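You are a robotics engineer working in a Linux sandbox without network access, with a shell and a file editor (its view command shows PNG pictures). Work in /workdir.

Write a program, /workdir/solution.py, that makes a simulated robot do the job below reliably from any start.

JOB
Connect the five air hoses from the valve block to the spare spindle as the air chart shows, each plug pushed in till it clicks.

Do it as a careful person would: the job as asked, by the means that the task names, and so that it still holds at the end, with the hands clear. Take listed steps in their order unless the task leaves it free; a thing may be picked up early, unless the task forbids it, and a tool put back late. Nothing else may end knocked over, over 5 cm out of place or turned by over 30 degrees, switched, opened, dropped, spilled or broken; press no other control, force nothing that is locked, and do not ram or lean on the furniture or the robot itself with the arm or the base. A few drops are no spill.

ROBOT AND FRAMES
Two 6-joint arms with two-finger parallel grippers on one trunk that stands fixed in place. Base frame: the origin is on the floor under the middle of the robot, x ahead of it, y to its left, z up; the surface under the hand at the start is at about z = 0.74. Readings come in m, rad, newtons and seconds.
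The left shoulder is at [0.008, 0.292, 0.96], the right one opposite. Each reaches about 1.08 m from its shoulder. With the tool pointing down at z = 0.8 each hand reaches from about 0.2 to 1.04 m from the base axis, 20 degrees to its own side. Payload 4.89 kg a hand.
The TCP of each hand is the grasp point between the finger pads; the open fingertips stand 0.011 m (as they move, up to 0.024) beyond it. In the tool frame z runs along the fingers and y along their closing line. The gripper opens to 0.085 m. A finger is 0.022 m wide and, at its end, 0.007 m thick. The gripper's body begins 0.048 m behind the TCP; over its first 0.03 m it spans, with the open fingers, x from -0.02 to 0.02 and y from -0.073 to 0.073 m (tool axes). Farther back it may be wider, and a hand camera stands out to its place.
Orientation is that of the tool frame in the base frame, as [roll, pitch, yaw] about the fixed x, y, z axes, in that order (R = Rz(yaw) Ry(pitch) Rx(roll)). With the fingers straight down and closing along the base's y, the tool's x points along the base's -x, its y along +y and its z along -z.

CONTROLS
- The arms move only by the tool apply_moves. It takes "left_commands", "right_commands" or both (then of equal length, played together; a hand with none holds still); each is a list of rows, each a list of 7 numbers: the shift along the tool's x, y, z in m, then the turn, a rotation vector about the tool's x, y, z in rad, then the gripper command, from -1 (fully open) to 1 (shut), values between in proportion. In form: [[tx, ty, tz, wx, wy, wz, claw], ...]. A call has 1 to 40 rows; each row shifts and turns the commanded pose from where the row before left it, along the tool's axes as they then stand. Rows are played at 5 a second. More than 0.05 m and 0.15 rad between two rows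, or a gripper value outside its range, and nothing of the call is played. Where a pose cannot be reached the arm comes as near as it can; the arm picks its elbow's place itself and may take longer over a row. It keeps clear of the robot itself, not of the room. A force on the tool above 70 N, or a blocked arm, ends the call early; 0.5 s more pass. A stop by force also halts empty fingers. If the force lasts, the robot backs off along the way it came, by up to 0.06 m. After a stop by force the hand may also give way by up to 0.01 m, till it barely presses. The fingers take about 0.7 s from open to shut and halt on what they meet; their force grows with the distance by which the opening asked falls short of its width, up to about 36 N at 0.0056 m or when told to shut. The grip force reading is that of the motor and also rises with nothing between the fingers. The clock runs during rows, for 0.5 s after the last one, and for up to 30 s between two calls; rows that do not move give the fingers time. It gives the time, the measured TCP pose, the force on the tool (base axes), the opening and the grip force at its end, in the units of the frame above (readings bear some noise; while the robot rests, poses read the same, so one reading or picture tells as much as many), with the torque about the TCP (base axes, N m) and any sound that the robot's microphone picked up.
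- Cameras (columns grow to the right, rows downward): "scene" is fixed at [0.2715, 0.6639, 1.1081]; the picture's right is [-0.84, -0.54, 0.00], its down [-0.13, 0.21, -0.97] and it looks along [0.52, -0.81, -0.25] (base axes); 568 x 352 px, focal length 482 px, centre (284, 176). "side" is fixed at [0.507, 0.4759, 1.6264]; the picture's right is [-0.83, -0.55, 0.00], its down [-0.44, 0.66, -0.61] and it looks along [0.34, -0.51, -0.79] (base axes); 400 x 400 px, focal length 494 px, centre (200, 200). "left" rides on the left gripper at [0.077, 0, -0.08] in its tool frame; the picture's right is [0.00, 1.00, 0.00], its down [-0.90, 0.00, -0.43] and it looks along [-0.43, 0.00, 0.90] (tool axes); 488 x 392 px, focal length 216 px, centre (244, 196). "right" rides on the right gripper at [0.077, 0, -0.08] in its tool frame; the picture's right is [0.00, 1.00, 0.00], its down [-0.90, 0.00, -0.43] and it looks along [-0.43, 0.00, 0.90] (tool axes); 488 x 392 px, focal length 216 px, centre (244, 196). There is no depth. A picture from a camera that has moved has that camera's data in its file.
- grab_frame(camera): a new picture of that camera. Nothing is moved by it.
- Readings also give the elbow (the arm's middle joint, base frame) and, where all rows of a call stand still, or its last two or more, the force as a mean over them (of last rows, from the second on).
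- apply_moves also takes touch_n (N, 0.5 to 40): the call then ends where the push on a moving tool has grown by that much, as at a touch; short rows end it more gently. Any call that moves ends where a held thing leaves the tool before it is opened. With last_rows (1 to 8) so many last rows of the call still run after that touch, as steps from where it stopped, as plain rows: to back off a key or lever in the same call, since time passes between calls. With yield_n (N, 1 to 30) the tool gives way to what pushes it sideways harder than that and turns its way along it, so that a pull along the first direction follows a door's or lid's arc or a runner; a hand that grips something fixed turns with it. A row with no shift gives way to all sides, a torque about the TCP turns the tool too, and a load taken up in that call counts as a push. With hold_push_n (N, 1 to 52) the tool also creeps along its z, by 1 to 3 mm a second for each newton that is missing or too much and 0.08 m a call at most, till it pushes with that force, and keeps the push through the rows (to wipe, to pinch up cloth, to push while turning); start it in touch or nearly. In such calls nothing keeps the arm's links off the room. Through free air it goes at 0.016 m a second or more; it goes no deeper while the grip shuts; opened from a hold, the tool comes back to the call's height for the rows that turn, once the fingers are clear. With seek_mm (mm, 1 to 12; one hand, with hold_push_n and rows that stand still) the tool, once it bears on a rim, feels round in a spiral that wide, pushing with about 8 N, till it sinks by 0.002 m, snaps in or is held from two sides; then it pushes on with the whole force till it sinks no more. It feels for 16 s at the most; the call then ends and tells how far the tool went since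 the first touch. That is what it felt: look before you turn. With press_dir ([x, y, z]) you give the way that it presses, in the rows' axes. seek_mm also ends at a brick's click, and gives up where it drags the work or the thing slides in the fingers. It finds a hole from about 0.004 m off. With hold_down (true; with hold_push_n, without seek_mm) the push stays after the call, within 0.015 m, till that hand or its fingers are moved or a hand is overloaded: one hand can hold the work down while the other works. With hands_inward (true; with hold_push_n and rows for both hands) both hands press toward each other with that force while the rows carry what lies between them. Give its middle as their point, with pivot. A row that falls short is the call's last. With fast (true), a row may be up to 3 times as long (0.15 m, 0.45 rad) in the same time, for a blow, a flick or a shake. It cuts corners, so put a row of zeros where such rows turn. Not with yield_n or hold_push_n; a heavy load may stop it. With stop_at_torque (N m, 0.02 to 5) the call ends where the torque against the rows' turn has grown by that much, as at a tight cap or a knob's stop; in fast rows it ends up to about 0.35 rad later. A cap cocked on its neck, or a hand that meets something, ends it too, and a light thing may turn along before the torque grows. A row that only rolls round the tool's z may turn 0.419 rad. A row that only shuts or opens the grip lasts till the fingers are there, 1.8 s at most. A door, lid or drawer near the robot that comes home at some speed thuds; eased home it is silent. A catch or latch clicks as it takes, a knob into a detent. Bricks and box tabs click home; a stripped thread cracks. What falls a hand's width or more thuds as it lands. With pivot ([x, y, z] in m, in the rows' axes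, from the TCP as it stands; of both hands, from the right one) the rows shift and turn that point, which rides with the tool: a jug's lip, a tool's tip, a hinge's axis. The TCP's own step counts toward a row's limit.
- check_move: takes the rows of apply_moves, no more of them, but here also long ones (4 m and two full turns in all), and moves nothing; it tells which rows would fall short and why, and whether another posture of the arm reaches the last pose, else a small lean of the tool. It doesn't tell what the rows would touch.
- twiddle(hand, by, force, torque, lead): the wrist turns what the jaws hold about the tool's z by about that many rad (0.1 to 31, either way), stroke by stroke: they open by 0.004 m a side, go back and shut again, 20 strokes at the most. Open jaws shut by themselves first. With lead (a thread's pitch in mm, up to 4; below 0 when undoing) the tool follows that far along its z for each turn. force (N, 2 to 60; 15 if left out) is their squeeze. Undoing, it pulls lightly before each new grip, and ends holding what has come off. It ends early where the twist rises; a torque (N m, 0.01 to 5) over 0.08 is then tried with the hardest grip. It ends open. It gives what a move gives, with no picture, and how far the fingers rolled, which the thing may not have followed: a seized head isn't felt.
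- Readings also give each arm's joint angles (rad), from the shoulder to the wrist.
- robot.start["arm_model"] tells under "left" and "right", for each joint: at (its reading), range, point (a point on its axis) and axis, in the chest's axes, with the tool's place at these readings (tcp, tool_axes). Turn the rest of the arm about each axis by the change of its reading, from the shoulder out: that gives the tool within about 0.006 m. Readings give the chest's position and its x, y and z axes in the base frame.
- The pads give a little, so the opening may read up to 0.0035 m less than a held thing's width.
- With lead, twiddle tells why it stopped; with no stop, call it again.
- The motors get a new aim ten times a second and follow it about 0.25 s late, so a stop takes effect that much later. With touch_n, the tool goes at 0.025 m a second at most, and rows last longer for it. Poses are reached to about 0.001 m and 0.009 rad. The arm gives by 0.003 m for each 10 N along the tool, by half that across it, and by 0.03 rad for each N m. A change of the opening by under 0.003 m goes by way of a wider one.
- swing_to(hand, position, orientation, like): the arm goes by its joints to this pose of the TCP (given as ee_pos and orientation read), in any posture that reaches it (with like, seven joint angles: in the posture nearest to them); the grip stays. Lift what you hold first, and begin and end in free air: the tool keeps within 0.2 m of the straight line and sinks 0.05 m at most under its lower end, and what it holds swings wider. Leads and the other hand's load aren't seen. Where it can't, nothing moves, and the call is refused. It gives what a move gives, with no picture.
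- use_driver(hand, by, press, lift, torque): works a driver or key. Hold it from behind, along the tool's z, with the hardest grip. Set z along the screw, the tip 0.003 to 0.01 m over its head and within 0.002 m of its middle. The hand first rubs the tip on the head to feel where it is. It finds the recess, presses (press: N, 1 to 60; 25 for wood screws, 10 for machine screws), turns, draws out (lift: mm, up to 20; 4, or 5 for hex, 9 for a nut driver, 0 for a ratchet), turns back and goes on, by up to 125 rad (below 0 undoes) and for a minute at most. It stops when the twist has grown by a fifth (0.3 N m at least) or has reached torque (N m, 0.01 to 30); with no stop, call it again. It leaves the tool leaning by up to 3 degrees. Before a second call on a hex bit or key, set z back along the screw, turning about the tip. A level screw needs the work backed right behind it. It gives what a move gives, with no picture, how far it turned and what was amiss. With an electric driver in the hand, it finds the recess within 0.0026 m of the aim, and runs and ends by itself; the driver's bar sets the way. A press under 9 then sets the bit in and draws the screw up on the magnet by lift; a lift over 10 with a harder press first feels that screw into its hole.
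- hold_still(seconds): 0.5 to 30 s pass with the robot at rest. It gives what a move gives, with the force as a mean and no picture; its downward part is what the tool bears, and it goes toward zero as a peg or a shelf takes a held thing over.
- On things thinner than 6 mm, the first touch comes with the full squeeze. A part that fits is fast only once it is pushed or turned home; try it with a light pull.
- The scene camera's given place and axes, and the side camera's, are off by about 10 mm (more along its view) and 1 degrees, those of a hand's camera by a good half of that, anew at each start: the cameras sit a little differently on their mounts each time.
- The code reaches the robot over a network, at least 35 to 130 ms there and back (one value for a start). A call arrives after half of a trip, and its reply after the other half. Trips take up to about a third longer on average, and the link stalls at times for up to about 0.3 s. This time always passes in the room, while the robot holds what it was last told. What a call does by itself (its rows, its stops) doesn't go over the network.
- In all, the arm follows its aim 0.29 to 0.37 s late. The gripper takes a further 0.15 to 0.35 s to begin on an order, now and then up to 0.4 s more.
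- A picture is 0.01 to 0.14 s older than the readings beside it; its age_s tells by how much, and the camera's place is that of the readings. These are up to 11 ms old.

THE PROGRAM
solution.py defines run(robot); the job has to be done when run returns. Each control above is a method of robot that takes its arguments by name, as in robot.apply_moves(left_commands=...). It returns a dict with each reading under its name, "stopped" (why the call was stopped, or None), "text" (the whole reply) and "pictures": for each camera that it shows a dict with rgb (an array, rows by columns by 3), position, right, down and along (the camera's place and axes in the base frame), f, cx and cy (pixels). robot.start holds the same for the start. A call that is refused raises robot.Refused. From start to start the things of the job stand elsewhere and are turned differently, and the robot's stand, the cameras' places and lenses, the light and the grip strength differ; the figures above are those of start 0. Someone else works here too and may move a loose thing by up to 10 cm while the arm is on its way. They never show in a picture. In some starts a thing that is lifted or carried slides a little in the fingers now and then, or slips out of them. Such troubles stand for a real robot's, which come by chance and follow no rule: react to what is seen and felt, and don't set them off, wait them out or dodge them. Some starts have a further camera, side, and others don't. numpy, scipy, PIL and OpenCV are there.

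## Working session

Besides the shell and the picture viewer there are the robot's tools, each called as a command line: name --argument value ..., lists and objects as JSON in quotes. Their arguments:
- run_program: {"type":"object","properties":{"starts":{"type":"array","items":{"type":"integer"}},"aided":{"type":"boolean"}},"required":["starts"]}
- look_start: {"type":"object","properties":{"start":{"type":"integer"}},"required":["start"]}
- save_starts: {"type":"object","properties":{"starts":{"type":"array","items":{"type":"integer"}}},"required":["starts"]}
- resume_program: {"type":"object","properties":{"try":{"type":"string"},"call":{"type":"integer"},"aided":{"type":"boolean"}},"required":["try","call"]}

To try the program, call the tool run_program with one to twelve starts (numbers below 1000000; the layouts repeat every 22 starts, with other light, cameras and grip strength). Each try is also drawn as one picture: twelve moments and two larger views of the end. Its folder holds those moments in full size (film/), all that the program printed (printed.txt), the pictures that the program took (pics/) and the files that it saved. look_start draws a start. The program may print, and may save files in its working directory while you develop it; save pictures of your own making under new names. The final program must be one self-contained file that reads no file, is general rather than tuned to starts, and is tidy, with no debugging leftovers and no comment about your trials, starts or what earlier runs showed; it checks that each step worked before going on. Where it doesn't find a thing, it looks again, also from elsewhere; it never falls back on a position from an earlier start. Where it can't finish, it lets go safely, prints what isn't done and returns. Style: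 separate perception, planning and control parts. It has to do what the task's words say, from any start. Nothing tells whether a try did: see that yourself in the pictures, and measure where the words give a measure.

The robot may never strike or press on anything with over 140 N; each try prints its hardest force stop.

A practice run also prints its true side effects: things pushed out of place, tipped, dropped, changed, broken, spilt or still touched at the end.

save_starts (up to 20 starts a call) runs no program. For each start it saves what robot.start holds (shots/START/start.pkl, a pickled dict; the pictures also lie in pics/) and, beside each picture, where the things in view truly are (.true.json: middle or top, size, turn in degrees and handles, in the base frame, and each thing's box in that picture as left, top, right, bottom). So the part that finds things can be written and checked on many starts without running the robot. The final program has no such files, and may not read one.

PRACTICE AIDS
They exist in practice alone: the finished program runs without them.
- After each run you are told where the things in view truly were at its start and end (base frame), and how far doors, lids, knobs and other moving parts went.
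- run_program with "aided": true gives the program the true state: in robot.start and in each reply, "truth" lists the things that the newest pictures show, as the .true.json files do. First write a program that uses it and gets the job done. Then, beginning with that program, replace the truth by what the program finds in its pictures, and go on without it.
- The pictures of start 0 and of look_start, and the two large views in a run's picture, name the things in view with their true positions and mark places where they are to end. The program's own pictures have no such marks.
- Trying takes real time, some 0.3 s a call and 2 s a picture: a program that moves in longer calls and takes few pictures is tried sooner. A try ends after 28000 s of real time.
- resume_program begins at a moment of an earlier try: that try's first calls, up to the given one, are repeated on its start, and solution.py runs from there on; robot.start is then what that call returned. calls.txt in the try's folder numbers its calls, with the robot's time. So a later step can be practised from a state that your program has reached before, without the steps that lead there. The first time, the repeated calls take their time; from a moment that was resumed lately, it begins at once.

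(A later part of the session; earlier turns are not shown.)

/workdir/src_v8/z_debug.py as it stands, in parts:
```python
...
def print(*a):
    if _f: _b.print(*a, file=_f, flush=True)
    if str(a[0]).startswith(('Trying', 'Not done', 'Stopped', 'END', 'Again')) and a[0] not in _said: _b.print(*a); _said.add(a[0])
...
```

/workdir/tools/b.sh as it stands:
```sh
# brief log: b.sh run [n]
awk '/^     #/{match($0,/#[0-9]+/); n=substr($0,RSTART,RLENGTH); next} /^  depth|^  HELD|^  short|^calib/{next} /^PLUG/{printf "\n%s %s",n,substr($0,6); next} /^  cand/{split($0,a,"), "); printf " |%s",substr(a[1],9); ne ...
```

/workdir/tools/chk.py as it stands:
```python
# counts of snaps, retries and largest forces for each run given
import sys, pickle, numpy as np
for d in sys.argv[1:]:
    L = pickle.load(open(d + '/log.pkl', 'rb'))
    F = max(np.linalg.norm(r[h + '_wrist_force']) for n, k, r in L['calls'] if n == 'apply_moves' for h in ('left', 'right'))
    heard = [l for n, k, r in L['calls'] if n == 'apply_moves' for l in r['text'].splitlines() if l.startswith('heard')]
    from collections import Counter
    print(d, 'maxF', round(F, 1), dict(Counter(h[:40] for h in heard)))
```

run_program --starts '[436,458,480,502,524,546,568,590,612,634,656,678]'

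```text
start 436: the program ran to its end; ended at 652 s after 286 calls; force stops 0; side effects: none; picture: runs/025_start436/film.png
truly, at the start (base frame, m): green air hose middle [0.667, 0.01, 0.744]; green hose plug middle [0.671, 0.344, 0.748], turned 0.0 degrees; green hose plug middle [0.661, -0.323, 0.748], turned 178.0 degrees; blue air hose middle [0.649, -0.107, 0.744]; blue hose plug middle [0.66, 0.215, 0.748], turned 177.0 degrees; blue hose plug middle [0.639, -0.428, 0.748], turned -1.0 degrees; orange air hose middle [0.746, -0.021, 0.744]; orange hose plug middle [0.746, 0.313, 0.748], turned 1.0 degrees; orange hose plug middle [0.744, -0.354, 0.748], turned 179.0 degrees; red air hose middle [0.763, -0.113, 0.744]; red hose plug middle [0.761, 0.208, 0.748], turned 180.0 degrees; red hose plug middle [0.768, -0.435, 0.748], turned 2.0 degrees; yellow air hose middle [0.824, -0.049, 0.744]; yellow hose plug middle [0.8, 0.284, 0.748], turned 5.0 degrees; yellow hose plug middle [0.846, -0.382, 0.748], turned -177.0 degrees
truly, at the end (base frame, m): green air hose middle [0.718, -0.083, 0.764]; green hose plug middle [0.864, 0.031, 0.782], turned -89.0 degrees; green hose plug middle [0.864, -0.255, 0.782], turned -89.0 degrees; blue air hose middle [0.725, -0.009, 0.762]; blue hose plug middle [0.864, 0.193, 0.782], turned -89.0 degrees; blue hose plug middle [0.864, -0.201, 0.782], turned -90.0 degrees; orange air hose middle [0.708, -0.198, 0.759]; orange hose plug middle [0.864, -0.023, 0.782], turned -89.0 degrees; orange hose plug middle [0.864, -0.309, 0.782], turned -90.0 degrees; red air hose middle [0.71, -0.008, 0.756]; red hose plug middle [0.864, 0.139, 0.782], turned 68.0 degrees; red hose plug middle [0.864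, -0.147, 0.782], turned -92.0 degrees; yellow air hose middle [0.737, -0.135, 0.757]; yellow hose plug middle [0.864, 0.085, 0.782], turned -88.0 degrees; yellow hose plug middle [0.864, -0.363, 0.782], turned -90.0 degrees
Trying again: the hose is caught.
Trying again: the plug has slipped.
Trying again: the fingers shut on nothing.
END t 651.7 calls 286 cpu 54

start 458: the program ran to its end; ended at 549 s after 250 calls; force stops 0; side effects: none; picture: runs/025_start458/film.png
truly, at the start (base frame, m): green air hose middle [0.667, 0.01, 0.744]; green hose plug middle [0.671, 0.344, 0.748], turned 0.0 degrees; green hose plug middle [0.661, -0.323, 0.748], turned 178.0 degrees; blue air hose middle [0.649, -0.107, 0.744]; blue hose plug middle [0.66, 0.215, 0.748], turned 177.0 degrees; blue hose plug middle [0.639, -0.428, 0.748], turned -1.0 degrees; orange air hose middle [0.746, -0.021, 0.744]; orange hose plug middle [0.746, 0.313, 0.748], turned 1.0 degrees; orange hose plug middle [0.744, -0.354, 0.748], turned 179.0 degrees; red air hose middle [0.763, -0.113, 0.744]; red hose plug middle [0.761, 0.208, 0.748], turned 180.0 degrees; red hose plug middle [0.768, -0.435, 0.748], turned 2.0 degrees; yellow air hose middle [0.824, -0.049, 0.744]; yellow hose plug middle [0.8, 0.284, 0.748], turned 5.0 degrees; yellow hose plug middle [0.846, -0.382, 0.748], turned -177.0 degrees
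truly, at the end (base frame, m): green air hose middle [0.71, -0.075, 0.761]; green hose plug middle [0.864, 0.031, 0.782], turned -89.0 degrees; green hose plug middle [0.864, -0.255, 0.782], turned -91.0 degrees; blue air hose middle [0.731, -0.023, 0.761]; blue hose plug middle [0.864, 0.193, 0.782], turned -87.0 degrees; blue hose plug middle [0.864, -0.201, 0.782], turned -89.0 degrees; orange air hose middle [0.724, -0.121, 0.76]; orange hose plug middle [0.864, -0.023, 0.782], turned -89.0 degrees; orange hose plug middle [0.864, -0.309, 0.782], turned -91.0 degrees; red air hose middle [0.719, -0.026, 0.756]; red hose plug middle [0.864, 0.139, 0.782], turned -33.0 degrees; red hose plug middle [0.864, -0.147, 0.782], turned -90.0 degrees; yellow air hose middle [0.742, -0.139, 0.756]; yellow hose plug middle [0.864, 0.085, 0.782], turned -83.0 degrees; yellow hose plug middle [0.864, -0.363, 0.782], turned -95.0 degrees
END t 549.3 calls 250 cpu 47

start 480: the program ran to its end; ended at 564 s after 258 calls; force stops 0; side effects: none; picture: runs/025_start480/film.png
truly, at the start (base frame, m): green air hose middle [0.667, 0.01, 0.744]; green hose plug middle [0.671, 0.344, 0.748], turned 0.0 degrees; green hose plug middle [0.661, -0.323, 0.748], turned 178.0 degrees; blue air hose middle [0.649, -0.107, 0.744]; blue hose plug middle [0.66, 0.215, 0.748], turned 177.0 degrees; blue hose plug middle [0.639, -0.428, 0.748], turned -1.0 degrees; orange air hose middle [0.746, -0.021, 0.744]; orange hose plug middle [0.746, 0.313, 0.748], turned 1.0 degrees; orange hose plug middle [0.744, -0.354, 0.748], turned 179.0 degrees; red air hose middle [0.763, -0.113, 0.744]; red hose plug middle [0.761, 0.208, 0.748], turned 180.0 degrees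; red hose plug middle [0.768, -0.435, 0.748], turned 2.0 degrees; yellow air hose middle [0.824, -0.049, 0.744]; yellow hose plug middle [0.8, 0.284, 0.748], turned 5.0 degrees; yellow hose plug middle [0.846, -0.382, 0.748], turned -177.0 degrees
truly, at the end (base frame, m): green air hose middle [0.729, -0.05, 0.766]; green hose plug middle [0.864, 0.031, 0.782], turned -90.0 degrees; green hose plug middle [0.864, -0.254, 0.782], turned -92.0 degrees; blue air hose middle [0.763, -0.041, 0.767]; blue hose plug middle [0.864, 0.192, 0.782], turned -86.0 degrees; blue hose plug middle [0.864, -0.201, 0.782], turned -89.0 degrees; orange air hose middle [0.794, -0.187, 0.765]; orange hose plug middle [0.864, -0.023, 0.782], turned -89.0 degrees; orange hose plug middle [0.864, -0.309, 0.782], turned -89.0 degrees; red air hose middle [0.713, -0.01, 0.756]; red hose plug middle [0.864, 0.139, 0.782], turned 82.0 degrees; red hose plug middle [0.864, -0.147, 0.782], turned -96.0 degrees; yellow air hose middle [0.734, -0.132, 0.758]; yellow hose plug middle [0.864, 0.085, 0.782], turned -86.0 degrees; yellow hose plug middle [0.864, -0.363, 0.782], turned -90.0 degrees
END t 563.7 calls 258 cpu 49

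start 502: the program ran to its end; ended at 531 s after 244 calls; force stops 0; side effects: none; picture: runs/025_start502/film.png
truly, at the start (base frame, m): green air hose middle [0.667, 0.01, 0.744]; green hose plug middle [0.671, 0.344, 0.748], turned 0.0 degrees; green hose plug middle [0.661, -0.323, 0.748], turned 178.0 degrees; blue air hose middle [0.649, -0.107, 0.744]; blue hose plug middle [0.66, 0.215, 0.748], turned 177.0 degrees; blue hose plug middle [0.639, -0.428, 0.748], turned -1.0 degrees; orange air hose middle [0.746, -0.021, 0.744]; orange hose plug middle [0.746, 0.313, 0.748], turned 1.0 degrees; orange hose plug middle [0.744, -0.354, 0.748], turned 179.0 degrees; red air hose middle [0.763, -0.113, 0.744]; red hose plug middle [0.761, 0.208, 0.748], turned 180.0 degrees; red hose plug middle [0.768, -0.435, 0.748], turned 2.0 degrees; yellow air hose middle [0.824, -0.049, 0.744]; yellow hose plug middle [0.8, 0.284, 0.748], turned 5.0 degrees; yellow hose plug middle [0.846, -0.382, 0.748], turned -177.0 degrees
truly, at the end (base frame, m): green air hose middle [0.71, -0.074, 0.763]; green hose plug middle [0.864, 0.031, 0.782], turned -89.0 degrees; green hose plug middle [0.864, -0.255, 0.782], turned -91.0 degrees; blue air hose middle [0.729, -0.022, 0.765]; blue hose plug middle [0.864, 0.193, 0.782], turned -87.0 degrees; blue hose plug middle [0.864, -0.201, 0.782], turned -90.0 degrees; orange air hose middle [0.703, -0.165, 0.758]; orange hose plug middle [0.864, -0.023, 0.782], turned -88.0 degrees; orange hose plug middle [0.864, -0.309, 0.782], turned -91.0 degrees; red air hose middle [0.71, -0.009, 0.757]; red hose plug middle [0.864, 0.139, 0.782], turned -40.0 degrees; red hose plug middle [0.864, -0.147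, 0.782], turned -92.0 degrees; yellow air hose middle [0.733, -0.138, 0.757]; yellow hose plug middle [0.864, 0.085, 0.782], turned -81.0 degrees; yellow hose plug middle [0.864, -0.363, 0.782], turned -90.0 degrees
END t 531.1 calls 244 cpu 48

start 524: the program ran to its end; ended at 810 s after 394 calls; force stops 1, the hardest at 70 N; side effects: none; picture: runs/025_start524/film.png
truly, at the start (base frame, m): green air hose middle [0.667, 0.01, 0.744]; green hose plug middle [0.671, 0.344, 0.748], turned 0.0 degrees; green hose plug middle [0.661, -0.323, 0.748], turned 178.0 degrees; blue air hose middle [0.649, -0.107, 0.744]; blue hose plug middle [0.66, 0.215, 0.748], turned 177.0 degrees; blue hose plug middle [0.639, -0.428, 0.748], turned -1.0 degrees; orange air hose middle [0.746, -0.021, 0.744]; orange hose plug middle [0.746, 0.313, 0.748], turned 1.0 degrees; orange hose plug middle [0.744, -0.354, 0.748], turned 179.0 degrees; red air hose middle [0.763, -0.113, 0.744]; red hose plug middle [0.761, 0.208, 0.748], turned 180.0 degrees; red hose plug middle [0.768, -0.435, 0.748], turned 2.0 degrees; yellow air hose middle [0.824, -0.049, 0.744]; yellow hose plug middle [0.8, 0.284, 0.748], turned 5.0 degrees; yellow hose plug middle [0.846, -0.382, 0.748], turned -177.0 degrees
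truly, at the end (base frame, m): green air hose middle [0.703, -0.109, 0.759]; green hose plug middle [0.864, 0.031, 0.782], turned -86.0 degrees; green hose plug middle [0.864, -0.255, 0.782], turned -96.0 degrees; blue air hose middle [0.727, -0.002, 0.761]; blue hose plug middle [0.864, 0.193, 0.782], turned -88.0 degrees; blue hose plug middle [0.864, -0.201, 0.782], turned -88.0 degrees; orange air hose middle [0.702, -0.166, 0.76]; orange hose plug middle [0.864, -0.023, 0.782], turned -89.0 degrees; orange hose plug middle [0.864, -0.309, 0.782], turned -91.0 degrees; red air hose middle [0.711, -0.009, 0.756]; red hose plug middle [0.864, 0.139, 0.782], turned 80.0 degrees; red hose plug middle [0.864, -0.147, 0.782], turned -96.0 degrees; yellow air hose middle [0.733, -0.137, 0.757]; yellow hose plug middle [0.864, 0.085, 0.782], turned -85.0 degrees; yellow hose plug middle [0.864, -0.363, 0.782], turned -93.0 degrees
Trying again: the fingers came down on something.
Trying again: the fingers shut on nothing.
END t 810.1 calls 394 cpu 80

start 546: the program ran to its end; ended at 613 s after 282 calls; force stops 0; side effects: none; picture: runs/025_start546/film.png
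truly, at the start (base frame, m): green air hose middle [0.667, 0.01, 0.744]; green hose plug middle [0.671, 0.344, 0.748], turned 0.0 degrees; green hose plug middle [0.661, -0.323, 0.748], turned 178.0 degrees; blue air hose middle [0.649, -0.107, 0.744]; blue hose plug middle [0.66, 0.215, 0.748], turned 177.0 degrees; blue hose plug middle [0.639, -0.428, 0.748], turned -1.0 degrees; orange air hose middle [0.746, -0.021, 0.744]; orange hose plug middle [0.746, 0.313, 0.748], turned 1.0 degrees; orange hose plug middle [0.744, -0.354, 0.748], turned 179.0 degrees; red air hose middle [0.763, -0.113, 0.744]; red hose plug middle [0.761, 0.208, 0.748], turned 180.0 degrees; red hose plug middle [0.768, -0.435, 0.748], turned 2.0 degrees; yellow air hose middle [0.824, -0.049, 0.744]; yellow hose plug middle [0.8, 0.284, 0.748], turned 5.0 degrees; yellow hose plug middle [0.846, -0.382, 0.748], turned -177.0 degrees
truly, at the end (base frame, m): green air hose middle [0.704, -0.101, 0.759]; green hose plug middle [0.864, 0.031, 0.782], turned -88.0 degrees; green hose plug middle [0.864, -0.255, 0.782], turned -91.0 degrees; blue air hose middle [0.726, -0.002, 0.761]; blue hose plug middle [0.864, 0.193, 0.782], turned -88.0 degrees; blue hose plug middle [0.864, -0.201, 0.782], turned -90.0 degrees; orange air hose middle [0.702, -0.162, 0.76]; orange hose plug middle [0.864, -0.023, 0.782], turned -89.0 degrees; orange hose plug middle [0.864, -0.309, 0.782], turned -91.0 degrees; red air hose middle [0.71, 0.0, 0.756]; red hose plug middle [0.864, 0.139, 0.782], turned 58.0 degrees; red hose plug middle [0.864, -0.147, 0.781], turned -100.0 degrees; yellow air hose middle [0.734, -0.137, 0.757]; yellow hose plug middle [0.864, 0.085, 0.782], turned -89.0 degrees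; yellow hose plug middle [0.864, -0.363, 0.782], turned -92.0 degrees
END t 613.3 calls 282 cpu 56

start 568: the program ran to its end; ended at 532 s after 244 calls; force stops 0; side effects: none; picture: runs/025_start568/film.png
truly, at the start (base frame, m): green air hose middle [0.667, 0.01, 0.744]; green hose plug middle [0.671, 0.344, 0.748], turned 0.0 degrees; green hose plug middle [0.661, -0.323, 0.748], turned 178.0 degrees; blue air hose middle [0.649, -0.107, 0.744]; blue hose plug middle [0.66, 0.215, 0.748], turned 177.0 degrees; blue hose plug middle [0.639, -0.428, 0.748], turned -1.0 degrees; orange air hose middle [0.746, -0.021, 0.744]; orange hose plug middle [0.746, 0.313, 0.748], turned 1.0 degrees; orange hose plug middle [0.744, -0.354, 0.748], turned 179.0 degrees; red air hose middle [0.763, -0.113, 0.744]; red hose plug middle [0.761, 0.208, 0.748], turned 180.0 degrees; red hose plug middle [0.768, -0.435, 0.748], turned 2.0 degrees; yellow air hose middle [0.824, -0.049, 0.744]; yellow hose plug middle [0.8, 0.284, 0.748], turned 5.0 degrees; yellow hose plug middle [0.846, -0.382, 0.748], turned -177.0 degrees
truly, at the end (base frame, m): green air hose middle [0.71, -0.074, 0.763]; green hose plug middle [0.864, 0.031, 0.782], turned -87.0 degrees; green hose plug middle [0.864, -0.255, 0.782], turned -93.0 degrees; blue air hose middle [0.729, -0.023, 0.766]; blue hose plug middle [0.864, 0.193, 0.782], turned -88.0 degrees; blue hose plug middle [0.864, -0.201, 0.782], turned -89.0 degrees; orange air hose middle [0.703, -0.173, 0.758]; orange hose plug middle [0.864, -0.023, 0.782], turned -89.0 degrees; orange hose plug middle [0.864, -0.309, 0.782], turned -90.0 degrees; red air hose middle [0.711, -0.009, 0.757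]; red hose plug middle [0.864, 0.139, 0.782], turned 40.0 degrees; red hose plug middle [0.864, -0.147, 0.782], turned -94.0 degrees; yellow air hose middle [0.734, -0.135, 0.757]; yellow hose plug middle [0.864, 0.085, 0.782], turned -87.0 degrees; yellow hose plug middle [0.864, -0.363, 0.782], turned -92.0 degrees
END t 532.0 calls 244 cpu 47

start 590: the program ran to its end; ended at 680 s after 306 calls; force stops 0; side effects: none; picture: runs/025_start590/film.png
truly, at the start (base frame, m): green air hose middle [0.667, 0.01, 0.744]; green hose plug middle [0.671, 0.344, 0.748], turned 0.0 degrees; green hose plug middle [0.661, -0.323, 0.748], turned 178.0 degrees; blue air hose middle [0.649, -0.107, 0.744]; blue hose plug middle [0.66, 0.215, 0.748], turned 177.0 degrees; blue hose plug middle [0.639, -0.428, 0.748], turned -1.0 degrees; orange air hose middle [0.746, -0.021, 0.744]; orange hose plug middle [0.746, 0.313, 0.748], turned 1.0 degrees; orange hose plug middle [0.744, -0.354, 0.748], turned 179.0 degrees; red air hose middle [0.763, -0.113, 0.744]; red hose plug middle [0.761, 0.208, 0.748], turned 180.0 degrees; red hose plug middle [0.768, -0.435, 0.748], turned 2.0 degrees; yellow air hose middle [0.824, -0.049, 0.744]; yellow hose plug middle [0.8, 0.284, 0.748], turned 5.0 degrees; yellow hose plug middle [0.846, -0.382, 0.748], turned -177.0 degrees
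truly, at the end (base frame, m): green air hose middle [0.719, -0.065, 0.763]; green hose plug middle [0.864, 0.031, 0.782], turned -89.0 degrees; green hose plug middle [0.864, -0.255, 0.782], turned -88.0 degrees; blue air hose middle [0.726, -0.011, 0.763]; blue hose plug middle [0.864, 0.193, 0.782], turned -89.0 degrees; blue hose plug middle [0.864, -0.201, 0.782], turned -89.0 degrees; orange air hose middle [0.703, -0.178, 0.759]; orange hose plug middle [0.864, -0.023, 0.782], turned -89.0 degrees; orange hose plug middle [0.864, -0.309, 0.782], turned -90.0 degrees; red air hose middle [0.711, -0.008, 0.757]; red hose plug middle [0.864, 0.139, 0.782], turned 39.0 degrees; red hose plug middle [0.864, -0.147, 0.782], turned -91.0 degrees; yellow air hose middle [0.735, -0.137, 0.757]; yellow hose plug middle [0.864, 0.085, 0.782], turned -87.0 degrees; yellow hose plug middle [0.864, -0.363, 0.782], turned -89.0 degrees
Trying again: the blue plug has slid in the fingers.
END t 679.5 calls 306 cpu 57

start 612: the program ran to its end; ended at 532 s after 254 calls; force stops 0; side effects: none; picture: runs/025_start612/film.png
truly, at the start (base frame, m): green air hose middle [0.667, 0.01, 0.744]; green hose plug middle [0.671, 0.344, 0.748], turned 0.0 degrees; green hose plug middle [0.661, -0.323, 0.748], turned 178.0 degrees; blue air hose middle [0.649, -0.107, 0.744]; blue hose plug middle [0.66, 0.215, 0.748], turned 177.0 degrees; blue hose plug middle [0.639, -0.428, 0.748], turned -1.0 degrees; orange air hose middle [0.746, -0.021, 0.744]; orange hose plug middle [0.746, 0.313, 0.748], turned 1.0 degrees; orange hose plug middle [0.744, -0.354, 0.748], turned 179.0 degrees; red air hose middle [0.763, -0.113, 0.744]; red hose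 plug middle [0.761, 0.208, 0.748], turned 180.0 degrees; red hose plug middle [0.768, -0.435, 0.748], turned 2.0 degrees; yellow air hose middle [0.824, -0.049, 0.744]; yellow hose plug middle [0.8, 0.284, 0.748], turned 5.0 degrees; yellow hose plug middle [0.846, -0.382, 0.748], turned -177.0 degrees
truly, at the end (base frame, m): green air hose middle [0.71, -0.074, 0.764]; green hose plug middle [0.864, 0.031, 0.782], turned -87.0 degrees; green hose plug middle [0.864, -0.255, 0.782], turned -92.0 degrees; blue air hose middle [0.729, -0.021, 0.765]; blue hose plug middle [0.864, 0.193, 0.782], turned -88.0 degrees; blue hose plug middle [0.864, -0.201, 0.782], turned -90.0 degrees; orange air hose middle [0.704, -0.177, 0.758]; orange hose plug middle [0.864, -0.023, 0.782], turned -89.0 degrees; orange hose plug middle [0.864, -0.309, 0.782], turned -91.0 degrees; red air hose middle [0.711, -0.008, 0.757]; red hose plug middle [0.864, 0.139, 0.782], turned 83.0 degrees; red hose plug middle [0.864, -0.147, 0.782], turned -98.0 degrees; yellow air hose middle [0.734, -0.134, 0.757]; yellow hose plug middle [0.864, 0.085, 0.782], turned -88.0 degrees; yellow hose plug middle [0.864, -0.363, 0.782], turned -93.0 degrees
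Trying again: the fingers shut on nothing.
END t 531.9 calls 254 cpu 52

start 634: the program ran to its end; ended at 599 s after 274 calls; force stops 0; side effects: none; picture: runs/025_start634/film.png
truly, at the start (base frame, m): green air hose middle [0.667, 0.01, 0.744]; green hose plug middle [0.671, 0.344, 0.748], turned 0.0 degrees; green hose plug middle [0.661, -0.323, 0.748], turned 178.0 degrees; blue air hose middle [0.649, -0.107, 0.744]; blue hose plug middle [0.66, 0.215, 0.748], turned 177.0 degrees; blue hose plug middle [0.639, -0.428, 0.748], turned -1.0 degrees; orange air hose middle [0.746, -0.021, 0.744]; orange hose plug middle [0.746, 0.313, 0.748], turned 1.0 degrees; orange hose plug middle [0.744, -0.354, 0.748], turned 179.0 degrees; red air hose middle [0.763, -0.113, 0.744]; red hose plug middle [0.761, 0.208, 0.748], turned 180.0 degrees; red hose plug middle [0.768, -0.435, 0.748], turned 2.0 degrees; yellow air hose middle [0.824, -0.049, 0.744]; yellow hose plug middle [0.8, 0.284, 0.748], turned 5.0 degrees; yellow hose plug middle [0.846, -0.382, 0.748], turned -177.0 degrees
truly, at the end (base frame, m): green air hose middle [0.713, -0.07, 0.762]; green hose plug middle [0.864, 0.031, 0.782], turned -89.0 degrees; green hose plug middle [0.864, -0.255, 0.782], turned -90.0 degrees; blue air hose middle [0.728, -0.019, 0.763]; blue hose plug middle [0.864, 0.193, 0.782], turned -87.0 degrees; blue hose plug middle [0.864, -0.201, 0.782], turned -89.0 degrees; orange air hose middle [0.704, -0.164, 0.757]; orange hose plug middle [0.864, -0.023, 0.782], turned -89.0 degrees; orange hose plug middle [0.864, -0.309, 0.782], turned -91.0 degrees; red air hose middle [0.717, -0.023, 0.757]; red hose plug middle [0.864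, 0.139, 0.782], turned -49.0 degrees; red hose plug middle [0.864, -0.147, 0.782], turned -90.0 degrees; yellow air hose middle [0.734, -0.14, 0.757]; yellow hose plug middle [0.864, 0.085, 0.782], turned -87.0 degrees; yellow hose plug middle [0.864, -0.363, 0.782], turned -92.0 degrees
END t 599.2 calls 274 cpu 49

start 656: the program ran to its end; ended at 724 s after 339 calls; force stops 0; side effects: none; picture: runs/025_start656/film.png
truly, at the start (base frame, m): green air hose middle [0.667, 0.01, 0.744]; green hose plug middle [0.671, 0.344, 0.748], turned 0.0 degrees; green hose plug middle [0.661, -0.323, 0.748], turned 178.0 degrees; blue air hose middle [0.649, -0.107, 0.744]; blue hose plug middle [0.66, 0.215, 0.748], turned 177.0 degrees; blue hose plug middle [0.639, -0.428, 0.748], turned -1.0 degrees; orange air hose middle [0.746, -0.021, 0.744]; orange hose plug middle [0.746, 0.313, 0.748], turned 1.0 degrees; orange hose plug middle [0.744, -0.354, 0.748], turned 179.0 degrees; red air hose middle [0.763, -0.113, 0.744]; red hose plug middle [0.761, 0.208, 0.748], turned 180.0 degrees; red hose plug middle [0.768, -0.435, 0.748], turned 2.0 degrees; yellow air hose middle [0.824, -0.049, 0.744]; yellow hose plug middle [0.8, 0.284, 0.748], turned 5.0 degrees; yellow hose plug middle [0.846, -0.382, 0.748], turned -177.0 degrees
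truly, at the end (base frame, m): green air hose middle [0.755, -0.12, 0.771]; green hose plug middle [0.864, 0.031, 0.782], turned -86.0 degrees; green hose plug middle [0.864, -0.254, 0.782], turned -96.0 degrees; blue air hose middle [0.743, -0.033, 0.768]; blue hose plug middle [0.864, 0.192, 0.782], turned -87.0 degrees; blue hose plug middle [0.864, -0.2, 0.782], turned 88.0 degrees; orange air hose middle [0.702, -0.17, 0.758]; orange hose plug middle [0.864, -0.023, 0.782], turned -89.0 degrees; orange hose plug middle [0.864, -0.309, 0.782], turned -90.0 degrees; red air hose middle [0.717, -0.022, 0.757]; red hose plug middle [0.864, 0.139, 0.782], turned 44.0 degrees; red hose plug middle [0.864, -0.147, 0.782], turned -93.0 degrees; yellow air hose middle [0.735, -0.138, 0.757]; yellow hose plug middle [0.864, 0.085, 0.782], turned -82.0 degrees; yellow hose plug middle [0.864, -0.363, 0.782], turned -92.0 degrees
Trying again: the green plug did not click in.
Trying again: the fingers shut on nothing.
END t 724.0 calls 339 cpu 66

start 678: the program ran to its end; ended at 613 s after 294 calls; force stops 0; side effects: none; picture: runs/025_start678/film.png
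truly, at the start (base frame, m): green air hose middle [0.667, 0.01, 0.744]; green hose plug middle [0.671, 0.344, 0.748], turned 0.0 degrees; green hose plug middle [0.661, -0.323, 0.748], turned 178.0 degrees; blue air hose middle [0.649, -0.107, 0.744]; blue hose plug middle [0.66, 0.215, 0.748], turned 177.0 degrees; blue hose plug middle [0.639, -0.428, 0.748], turned -1.0 degrees; orange air hose middle [0.746, -0.021, 0.744]; orange hose plug middle [0.746, 0.313, 0.748], turned 1.0 degrees; orange hose plug middle [0.744, -0.354, 0.748], turned 179.0 degrees; red air hose middle [0.763, -0.113, 0.744]; red hose plug middle [0.761, 0.208, 0.748], turned 180.0 degrees; red hose plug middle [0.768, -0.435, 0.748], turned 2.0 degrees; yellow air hose middle [0.824, -0.049, 0.744]; yellow hose plug middle [0.8, 0.284, 0.748], turned 5.0 degrees; yellow hose plug middle [0.846, -0.382, 0.748], turned -177.0 degrees
truly, at the end (base frame, m): green air hose middle [0.71, -0.074, 0.761]; green hose plug middle [0.864, 0.031, 0.782], turned -88.0 degrees; green hose plug middle [0.864, -0.255, 0.782], turned -92.0 degrees; blue air hose middle [0.731, -0.024, 0.763]; blue hose plug middle [0.864, 0.193, 0.782], turned -89.0 degrees; blue hose plug middle [0.864, -0.201, 0.782], turned -90.0 degrees; orange air hose middle [0.702, -0.159, 0.76]; orange hose plug middle [0.864, -0.023, 0.782], turned -89.0 degrees; orange hose plug middle [0.864, -0.309, 0.782], turned -91.0 degrees; red air hose middle [0.712, -0.004, 0.757]; red hose plug middle [0.864, 0.139, 0.782], turned 84.0 degrees; red hose plug middle [0.864, -0.147, 0.782], turned -98.0 degrees; yellow air hose middle [0.735, -0.132, 0.758]; yellow hose plug middle [0.864, 0.085, 0.782], turned -87.0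 degrees; yellow hose plug middle [0.864, -0.363, 0.782], turned -91.0 degrees
Trying again: the fingers shut on nothing.
END t 613.3 calls 294 cpu 53
```

```bash
cd /workdir; python3 tools/chk.py runs/025_* | cut -c1-160; grep -c "PLUG swap" runs/025_*/debug.txt | sed 's/runs.025_start//; s/.debug.txt//' | tr '\n' ' '; echo; sh tools/b.sh 025_start524 40 | tail -n +8 | sed 's/; edge {[^}]*}//g' | cut -c1-230; grep -n -i "70 N\|backed\|force on the tool r\|above" runs/025_start524/debug.txt | cut -c1-330
```

```text
runs/025_start436 maxF 5.4 {'heard: snap': 10}
runs/025_start458 maxF 20.3 {'heard: snap': 10}
runs/025_start480 maxF 5.2 {'heard: snap': 10}
runs/025_start502 maxF 5.6 {'heard: snap': 10}
runs/025_start524 maxF 23.8 {'heard: snap': 10}
runs/025_start546 maxF 5.6 {'heard: snap': 10}
runs/025_start568 maxF 4.8 {'heard: snap': 10}
runs/025_start590 maxF 21.0 {'heard: snap': 10}
runs/025_start612 maxF 8.8 {'heard: snap': 10}
runs/025_start634 maxF 23.9 {'heard: snap': 10}
runs/025_start656 maxF 25.6 {'heard: snap': 10}
runs/025_start678 maxF 21.2 {'heard: snap': 10}
436:0 458:0 480:1 502:0 524:1 546:1 568:0 590:0 612:0 634:0 656:1 678:0 
#133 spindle red 0 |(0.85, [0.765, -0.417], -1.54 c0.86 ; grasp r [ 0.765 -0.413] [ 0. 0. -1.] h -1.54 r 0.008 o 28 cost 0.0 fit 0  |(0.75, [0.669, -0.334], -1.38
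#153 spindle blue 0 |(0.75, [0.67, -0.335], -1.38 c0.78 ; grasp r [ 0.675 -0.364] [ 0. 0. -1.] h -1.38 r 0.0037 o 13 cost 0.13 fit None ; resting [ 0.741 -0.362] -1.38 |(0.5, [0.721, -0.337], -1.24 |(0.52, [0.721, -0.337], -1.2 |(
#171 spindle blue 1 |(0.51, [0.721, -0.337], -1.24 |(0.52, [0.721, -0.337], -1.2 |(0.68, [0.721, -0.338], -1.12 c0.55 ; hidden 0.81280905 0.5286289 ; grasp r [ 0.72 -0.335] [ 0. 0. -1.] h -1.12 r 0.008 o 22 cost 0.17 fit None ; re
#189 swap blue green
#189 spindle green 0 |(0.82, [0.795, -0.193], -0.07 c0.86 ; grasp r [ 0.79 -0.195] [ 0.01 0.12 -0.99] h -0.09 r 0.008 o 28 cost 0.03 fit 0 |(0.62, [0.797, -0.248], -0.79 |(0.74, [0.796, -0.246], -0.79
#209 spindle blue 2 |(0.62, [0.797, -0.248], -0.79 |(0.73, [0.795, -0.247], -0.79 c0.84 ; grasp r [ 0.792 -0.242] [ 0.11 -0.11 -0.99] h -0.79 r 0.008 o 28 cost 0.09 fit 0.15 ;Trying again: the fingers came down on something. |(0.6
#223 spindle blue 3 |(0.62, [0.799, -0.243], -0.75 |(0.79, [0.8, -0.243], -0.75 c0.84 ; grasp r [ 0.779 -0.223] [ 0. 0. -1.] h -0.75 r 0.005 o 22 cost 0.13 fit None ; resting [ 0.768 -0.18 ] -0.15 
#239 spindle orange 0 |(0.86, [0.831, -0.406], -0.49 c0.89 ; grasp r [ 0.806 -0.391] [ 0. 0. -1.] h -0.49 r 0.005 o 22 cost 0.13 fit None ; resting [ 0.769 -0.431] -0.49
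#251 spindle orange 1 |(0.86, [0.794, -0.446], -0.52 c0.89 ; grasp r [ 0.792 -0.443] [ 0. 0. -1.] h -0.52 r 0.008 o 28 cost 0.0 fit 0 |(0.73, [0.781, -0.236], -0.72
#269 spindle blue 4 |(0.72, [0.782, -0.237], -0.72 c0.85 ; grasp r [ 0.78 -0.235] [ 0. 0. -1.] h -0.72 r 0.008 o 22 cost 0.01 fit 0 ;Trying again: the fingers came down on something. |(0.76, [0.781, -0.236], -0.72
#279 spindle blue 5 |(0.75, [0.782, -0.236], -0.72 c0.84 ; grasp r [ 0.761 -0.218] [ 0. 0. -1.] h -0.72 r 0.005 o 22 cost 0.13 fit None ; resting [ 0.768 -0.171] -0.12 |(0.79, [0.785, -0.231], -0.72
#293 spindle blue 6 |(0.79, [0.785, -0.231], -0.72 ; grasp r [ 0.753 -0.203] [ 0. 0. -1.] h -0.71 r 0.003 o 18 cost 0.14 fit None ; resting [ 0.754 -0.169] -0.11 |(0.81, [0.784, -0.227], -0.72
#307 spindle blue 7 |(0.82, [0.784, -0.227], -0.72 ; grasp r [ 0.752 -0.2 ] [ 0. 0. -1.] h -0.69 r 0.003 o 18 cost 0.14 fit None ; resting [ 0.744 -0.17 ] -0.09 
#321 spindle yellow 0 |(0.85, [0.867, -0.415], -0.93 c0.89 ; grasp r [ 0.858 -0.41 ] [ 0.28 0.02 -0.96] h -0.96 r 0.008 o 22 cost 0.16 fit None ;Trying again: the fingers shut on nothing.
#331 spindle yellow 1 |(0.83, [0.87, -0.413], -0.89 c0.85 ; grasp r [ 0.844 -0.384] [ 0.27 -0.16 -0.95] h -0.93 r 0.005 o 22 cost 0.19 fit None ; resting [ 0.77 -0.389] -0.93
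#343 spindle yellow 2 |(0.84, [0.797, -0.422], -0.98 c0.88 ; grasp r [ 0.795 -0.418] [ 0. 0. -1.] h -0.98 r 0.008 o 28 cost 0.0 fit 0
#360 spindle blue 8 |(0.77, [0.773, -0.236], -0.72 ; grasp r [ 0.729 -0.195] [ 0. 0. -1.] h -0.75 r 0.003 o 18 cost 0.15 fit None ; resting [ 0.752 -0.154] -0.75
#372 spindle blue 9 |(0.8, [0.792, -0.197], -0.68 c0.84 ; grasp r [ 0.789 -0.195] [ 0. 0. -1.] h -0.61 r 0.008 o 28 cost 0.0 fit 0 ; gaps {'red': (1.0), 'orange': (1.5), 'yellow': (1.0), 'green': (1.0), 'blue': (1.0)} ; gaps {'red
510:     #327 t=671.3 r n=12 [0.8559, -0.409, 0.7737] w 0.0221 F [-0.1, -0.5, -0.2] {'touch_n': 4} ['stops so far: 1, the hardest at 70 N', 'stopped in row 12 (right hand): the force on the tool passed its limit at 70 N (the readings are from after the stop); the commanded pose is now the m']
512:     #328 t=672.2 r n=1 [0.8566, -0.4091, 0.7743] w 0.0213 F [-9.6, 2.6, 0.0]  ['stops so far: 1, the hardest at 70 N']
513:     #329 t=673.9 r n=1 [0.8599, -0.4109, 0.7791] w 0.0 F [0.7, 0.2, 8.0]  ['stops so far: 1, the hardest at 70 N']
515:     #330 t=675.7 r n=1 [0.8598, -0.4107, 0.7783] w 0.0098 F [-1.2, -0.2, 0.0]  ['stops so far: 1, the hardest at 70 N']
516:     #331 t=678.4 r n=10 [0.8006, -0.412, 0.8966] w 0.0098 F [0.3, -0.3, 0.0]  ['stops so far: 1, the hardest at 70 N']
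518:     #332 t=681.0 r n=9 [0.7605, -0.3596, 1.0148] w 0.0852 F [0.8, -0.2, -0.3]  ['stops so far: 1, the hardest at 70 N']
521:     #334 t=685.4 r n=9 [0.8156, -0.371, 0.8721] w 0.0852 F [0.1, -0.4, 0.5]  ['stops so far: 1, the hardest at 70 N']
525:     #336 t=687.7 r n=5 [0.8288, -0.3751, 0.8196] w 0.0216 F [-0.1, 0.3, -0.4]  ['stops so far: 1, the hardest at 70 N']
526:     #337 t=691.0 r n=12 [0.8444, -0.3835, 0.7681] w 0.0216 F [-0.5, -0.2, 0.4] {'touch_n': 4} ['stops so far: 1, the hardest at 70 N', "stopped in row 12 (right hand): the force on the tool changed by as much as was asked; the commanded pose now lies on the row's line, as far along as "]
528:     #338 t=691.9 r n=1 [0.8443, -0.3835, 0.768] w 0.0216 F [0.3, 0.3, 0.0]  ['stops so far: 1, the hardest at 70 N']
529:     #339 t=693.4 r n=1 [0.8443, -0.3833, 0.7686] w 0.0055 F [0.1, -0.2, 1.6]  ['stops so far: 1, the hardest at 70 N']
531:     #340 t=698.3 r n=11 [0.7706, -0.3896, 0.8048] w 0.0053 F [0.0, -1.0, 0.5] {'touch_n': 6.0} ['stops so far: 1, the hardest at 70 N']
532:     #341 t=700.5 r n=6 [0.7706, -0.3888, 0.7698] w 0.0053 F [-0.3, -0.9, 0.0] {'touch_n': 4} ['stops so far: 1, the hardest at 70 N']
533:     #342 t=702.4 r n=1 [0.7706, -0.3888, 0.7698] w 0.0147 F [-0.2, -0.2, -0.1]  ['stops so far: 1, the hardest at 70 N']
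534:     #343 t=705.3 r n=11 [0.7113, -0.3771, 0.8995] w 0.0147 F [0.0, -0.2, 0.7]  ['stops so far: 1, the hardest at 70 N']
536:     #344 t=707.9 r n=9 [0.762, -0.361, 1.0148] w 0.0849 F [0.9, -0.6, -0.1]  ['stops so far: 1, the hardest at 70 N']
539:     #346 t=711.9 r n=8 [0.7944, -0.4189, 0.8734] w 0.0849 F [-0.4, 0.6, 0.2]  ['stops so far: 1, the hardest at 70 N']
543:     #348 t=714.1 r n=5 [0.7947, -0.4179, 0.8181] w 0.0283 F [-0.2, 0.9, -0.6]  ['stops so far: 1, the hardest at 70 N']
544:     #349 t=717.4 r n=12 [0.7976, -0.4175, 0.7639] w 0.0283 F [-0.3, 1.1, 0.9] {'touch_n': 4} ['stops so far: 1, the hardest at 70 N', "stopped in row 12 (right hand): the force on the tool changed by as much as was asked; the commanded pose now lies on the row's line, as far along as "]
546:     #350 t=718.3 r n=1 [0.7948, -0.4179, 0.7644] w 0.0283 F [-0.2, -0.3, 0.4]  ['stops so far: 1, the hardest at 70 N']
547:     #351 t=719.8 r n=1 [0.7948, -0.418, 0.7645] w 0.0162 F [0.0, 0.5, 0.5]  ['stops so far: 1, the hardest at 70 N']
548:     #352 t=724.1 r n=5 [0.7948, -0.418, 0.8541] w 0.0156 F [0.6, 1.4, -0.7] {'touch_n': 6.0} ['stops so far: 1, the hardest at 70 N']
549:     #353 t=729.8 r n=11 [0.832, -0.363, 0.7966] w 0.0156 F [-0.2, 0.5, -0.4] {'touch_n': 6.0} ['stops so far: 1, the hardest at 70 N']
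552:     #355 t=731.1 r n=2 [0.8363, -0.3627, 0.7977] w 0.0156 F [-0.3, -0.6, -0.6]  ['stops so far: 1, the hardest at 70 N']
553:     #356 t=733.4 r n=10 [0.8533, -0.3626, 0.7987] w 0.0156 F [3.0, 0.4, 0.3] {'touch_n': 6} ['stops so far: 1, the hardest at 70 N', "stopped in row 8 (right hand): the force on the tool changed by as much as was asked; the commanded pose now lies on the row's line, as far along as t"]
555:     #357 t=736.1 r n=10 [0.8639, -0.3629, 0.7971] w 0.0156 F [-23.0, -1.6, 2.3] {'touch_n': 24} ['heard: snap', 'stops so far: 1, the hardest at 70 N']
559:     #358 t=737.0 r n=1 [0.8636, -0.3629, 0.7968] w 0.0156 F [-2.3, -1.9, -1.2]  ['stops so far: 1, the hardest at 70 N']
560:     #359 t=738.3 r n=1 [0.8645, -0.3624, 0.798] w 0.0253 F [-1.0, -0.6, 0.2]  ['stops so far: 1, the hardest at 70 N']
561:     #360 t=740.9 r n=9 [0.8239, -0.3636, 0.8998] w 0.0253 F [-0.8, 1.0, 0.9]  ['stops so far: 1, the hardest at 70 N']
563:     #361 t=743.0 r n=4 [0.7629, -0.3585, 1.0158] w 0.085 F [0.0, 0.5, 1.1]  ['stops so far: 1, the hardest at 70 N']
566:     #363 t=746.5 r n=7 [0.7274, -0.1952, 0.8741] w 0.085 F [0.0, 0.5, 0.4]  ['stops so far: 1, the hardest at 70 N']
569:     #365 t=748.6 r n=5 [0.7288, -0.1947, 0.8173] w 0.0183 F [0.1, 0.0, -0.2]  ['stops so far: 1, the hardest at 70 N']
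570:     #366 t=751.9 r n=12 [0.7282, -0.1957, 0.7642] w 0.0183 F [0.1, -0.5, 0.3] {'touch_n': 4} ['stops so far: 1, the hardest at 70 N', "stopped in row 12 (right hand): the force on the tool changed by as much as was asked; the commanded pose now lies on the row's line, as far along as "]
572:     #367 t=752.8 r n=1 [0.7289, -0.1942, 0.765] w 0.0183 F [0.3, 0.0, 0.6]  ['stops so far: 1, the hardest at 70 N']
573:     #368 t=754.3 r n=1 [0.7289, -0.1942, 0.765] w 0.005 F [0.5, -0.4, -0.1]  ['stops so far: 1, the hardest at 70 N']
575:     #369 t=758.5 r n=9 [0.7513, -0.1548, 0.8037] w 0.005 F [0.6, -0.1, 0.0] {'touch_n': 6.0} ['stops so far: 1, the hardest at 70 N']
576:     #370 t=760.7 r n=7 [0.752, -0.1545, 0.7656] w 0.005 F [0.0, 0.3, -0.2] {'touch_n': 4} ['stops so far: 1, the hardest at 70 N']
577:     #371 t=762.0 r n=1 [0.7519, -0.1546, 0.7656] w 0.0147 F [0.3, -0.9, 1.2]  ['stops so far: 1, the hardest at 70 N']
578:     #372 t=765.0 r n=11 [0.7108, -0.1547, 0.8996] w 0.0152 F [-0.3, -0.3, 0.5]  ['stops so far: 1, the hardest at 70 N']
580:     #373 t=767.1 r n=7 [0.7621, -0.3605, 1.0153] w 0.0853 F [-0.1, 0.4, 0.3]  ['stops so far: 1, the hardest at 70 N']
583:     #375 t=770.5 r n=6 [0.7888, -0.1937, 0.8727] w 0.0853 F [-0.1, 0.7, -0.2]  ['stops so far: 1, the hardest at 70 N']
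587:     #377 t=772.7 r n=5 [0.7903, -0.1957, 0.8181] w 0.0283 F [-0.3, 0.3, 0.4]  ['stops so far: 1, the hardest at 70 N']
588:     #378 t=776.0 r n=12 [0.7892, -0.1949, 0.7637] w 0.0283 F [-0.6, -0.1, 0.2] {'touch_n': 4} ['stops so far: 1, the hardest at 70 N', "stopped in row 12 (right hand): the force on the tool changed by as much as was asked; the commanded pose now lies on the row's line, as far along as "]
590:     #379 t=776.9 r n=1 [0.789, -0.1949, 0.7647] w 0.0283 F [-0.3, -0.2, 0.1]  ['stops so far: 1, the hardest at 70 N']
591:     #380 t=778.4 r n=1 [0.789, -0.1948, 0.7646] w 0.0157 F [0.2, 0.2, 0.4]  ['stops so far: 1, the hardest at 70 N']
592:     #381 t=782.8 r n=5 [0.789, -0.1965, 0.8538] w 0.0157 F [-0.1, 0.4, -0.6] {'touch_n': 6.0} ['stops so far: 1, the hardest at 70 N']
593:     #382 t=787.3 r n=9 [0.8312, -0.1991, 0.7981] w 0.0157 F [0.2, 0.0, 0.2] {'touch_n': 6.0} ['stops so far: 1, the hardest at 70 N']
596:     #384 t=788.6 r n=2 [0.8383, -0.2006, 0.7981] w 0.0157 F [-0.5, 0.3, -1.1]  ['stops so far: 1, the hardest at 70 N']
597:     #385 t=790.2 r n=10 [0.846, -0.2008, 0.7987] w 0.0157 F [-0.2, -0.4, -0.3] {'touch_n': 6} ['stops so far: 1, the hardest at 70 N', "stopped in row 5 (right hand): the force on the tool changed by as much as was asked; the commanded pose now lies on the row's line, as far along as t"]
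600:     #386 t=796.8 r n=5 [0.8657, -0.2008, 0.7975] w 0.0157 F [-1.5, -0.6, 1.2] {'seek_mm': 7, 'hold_push_n': 25} ['the right tool went since the first touch: [0.0158, 0.0, -0.0017]', 'heard: snap', 'stops so far: 1, the hardest at 70 N', 'stopped in row 5 (right hand): it sank and bears again, or is held from two sides; the 
603:     #387 t=798.1 r n=1 [0.8657, -0.2008, 0.7975] w 0.0255 F [-0.7, -0.5, -0.7]  ['stops so far: 1, the hardest at 70 N']
604:     #388 t=800.6 r n=9 [0.8371, -0.2003, 0.9004] w 0.0255 F [0.0, -0.3, -0.3]  ['stops so far: 1, the hardest at 70 N']
605:     #389 t=802.5 r n=3 [0.861, -0.2526, 0.9667] w 0.0855 F [-0.2, 0.3, 0.2]  ['stops so far: 1, the hardest at 70 N']
608:     #391 t=805.3 r n=8 [0.6022, -0.422, 1.0536] w 0.0855 F [0.4, -0.1, 0.1]  ['stops so far: 1, the hardest at 70 N']
609:     #392 t=807.6 l n=8 [0.8252, 0.0821, 0.957] w 0.0853 F [-0.8, -0.5, -0.7]  ['stops so far: 1, the hardest at 70 N']
612:     #394 t=810.1 l n=7 [0.6045, 0.2535, 1.0512] w 0.0853 F [0.0, 0.6, -1.1]  ['stops so far: 1, the hardest at 70 N']
```

```bash
cd /workdir; python3 - <<'E'
import glob,re
for f in sorted(glob.glob('runs/02[1345]_*/debug.txt')+glob.glob('runs/018_*/debug.txt')):
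    ls=open(f).read().split('\n')
    for i,l in enumerate(ls):
        if l.startswith('Trying again: the fingers'):
            j=max(k for k in range(i) if ls[k].startswith('  grasp')); p=max(k for k in range(i) if ls[k].startswith('PLUG'))
            sh=[x for x in ls[j:i] if x.startswith('  short')]
            n=re.search(r'#(\d+)',ls[j+1]).group(1)
            print(f.split('/')[1],n,ls[p][5:],re.sub(' +',' ',ls[j])[7:],sh[0].strip() if sh else '',l[26:34])
E
sed -n '/^PLUG spindle yellow 0/,/^PLUG spindle yellow 1/p' runs/025_start524/debug.txt | cut -c1-110
```

```text
023_start106 250 spindle yellow 0 r [ 0.848 -0.412] [ 0.1 0.07 -0.99] h -0.94 r 0.008 o 28 cost 0.03 fit 0 short 0.0123 came dow
023_start150 213 spindle yellow 0 r [ 0.857 -0.429] [ 0.17 -0.08 -0.98] h -1.1 r 0.008 o 22 cost 0.05 fit 0.15 short 0.0094 shut on 
024_start172 229 spindle yellow 0 r [ 0.855 -0.424] [ 0.1 0.06 -0.99] h -1.01 r 0.008 o 28 cost 0.03 fit 0 short 0.0112 shut on 
024_start172 239 spindle yellow 1 r [ 0.855 -0.424] [ 0.1 0.06 -0.99] h -1.01 r 0.008 o 28 cost 0.03 fit 0 short 0.0099 shut on 
024_start238 313 spindle yellow 0 r [ 0.854 -0.422] [ 0.1 0.06 -0.99] h -1.05 r 0.008 o 22 cost 0.03 fit 0 short 0.0099 shut on 
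024_start348 226 spindle green 0 r [ 0.785 -0.173] [ 0.07 0.1 -0.99] h -0.63 r 0.005 o 16 cost 0.22 fit None short 0.0119 shut on 
024_start348 382 valve orange 0 l [0.742 0.017] [ 0. 0. -1.] h 0.49 r 0.005 o 22 cost 0.2 fit None short 0.0123 came dow
024_start370 215 spindle yellow 0 r [ 0.855 -0.423] [ 0.1 0.06 -0.99] h -1.05 r 0.008 o 28 cost 0.03 fit 0 short 0.0103 shut on 
024_start392 229 spindle yellow 0 r [ 0.854 -0.421] [ 0.03 0.19 -0.98] h -1.06 r 0.008 o 22 cost 0.13 fit None short 0.0086 shut on 
025_start436 247 spindle yellow 0 r [ 0.854 -0.423] [ 0.11 0.06 -0.99] h -1.08 r 0.008 o 22 cost 0.03 fit 0 short 0.0105 shut on 
025_start524 216 spindle blue 2 r [ 0.792 -0.242] [ 0.11 -0.11 -0.99] h -0.79 r 0.008 o 28 cost 0.09 fit 0.15 short 0.0124 came dow
025_start524 274 spindle blue 4 r [ 0.78 -0.235] [ 0. 0. -1.] h -0.72 r 0.008 o 22 cost 0.01 fit 0 short 0.0149 came dow
025_start524 326 spindle yellow 0 r [ 0.858 -0.41 ] [ 0.28 0.02 -0.96] h -0.96 r 0.008 o 22 cost 0.16 fit None short 0.0053 shut on 
025_start612 155 secure green r [ 0.644 -0.284] [ 0. 0. -1.] h -1.5 r 0.008 o 28 cost 0.16 fit None short 0.0118 shut on 
025_start656 209 spindle blue 0 r [ 0.836 -0.335] [ 0.17 0.24 -0.96] h 0.96 r 0.0037 o 19 cost 0.17 fit None short 0.0001 shut on 
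025_start656 300 spindle yellow 0 r [ 0.848 -0.413] [ 0.1 0.07 -0.99] h -0.94 r 0.008 o 22 cost 0.03 fit 0 short 0.0082 shut on 
025_start678 254 spindle yellow 0 r [ 0.857 -0.429] [ 0.17 -0.08 -0.98] h -1.1 r 0.008 o 22 cost 0.05 fit 0.15 short 0.0068 shut on 
PLUG spindle yellow 0
     #322 t=661.1 r n=5 [0.7615, -0.3593, 1.0145] w 0.0851 F [0.2, -0.2, 0.3]  
     #323 grab_frame {'camera': 'right'}
  cand [(0.85, [0.867, -0.415], -0.93), (0.42, [0.786, -0.322], 2.36), (0.33, [0.859, 0.009], 3.14), (0.37, [0
     #324 t=665.9 r n=9 [0.8151, -0.4241, 0.8725] w 0.0851 F [-0.4, -0.1, -0.4]  
     #325 grab_frame {'camera': 'right'}
  close 0.89 [-0.002  0.001  0.   ] 0.0
  grasp r [ 0.858 -0.41 ] [ 0.28  0.02 -0.96] h -0.96 r 0.008 o 22 cost 0.16 fit None
     #326 t=668.2 r n=5 [0.8436, -0.4122, 0.8207] w 0.0221 F [-0.5, 0.7, 0.0]  
     #327 t=671.3 r n=12 [0.8559, -0.409, 0.7737] w 0.0221 F [-0.1, -0.5, -0.2] {'touch_n': 4} ['stops so far:
  short 0.0053
     #328 t=672.2 r n=1 [0.8566, -0.4091, 0.7743] w 0.0213 F [-9.6, 2.6, 0.0]  ['stops so far: 1, the hardest 
     #329 t=673.9 r n=1 [0.8599, -0.4109, 0.7791] w 0.0 F [0.7, 0.2, 8.0]  ['stops so far: 1, the hardest at 7
Trying again: the fingers shut on nothing.
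     #330 t=675.7 r n=1 [0.8598, -0.4107, 0.7783] w 0.0098 F [-1.2, -0.2, 0.0]  ['stops so far: 1, the hardest
     #331 t=678.4 r n=10 [0.8006, -0.412, 0.8966] w 0.0098 F [0.3, -0.3, 0.0]  ['stops so far: 1, the hardest 
PLUG spindle yellow 1
```

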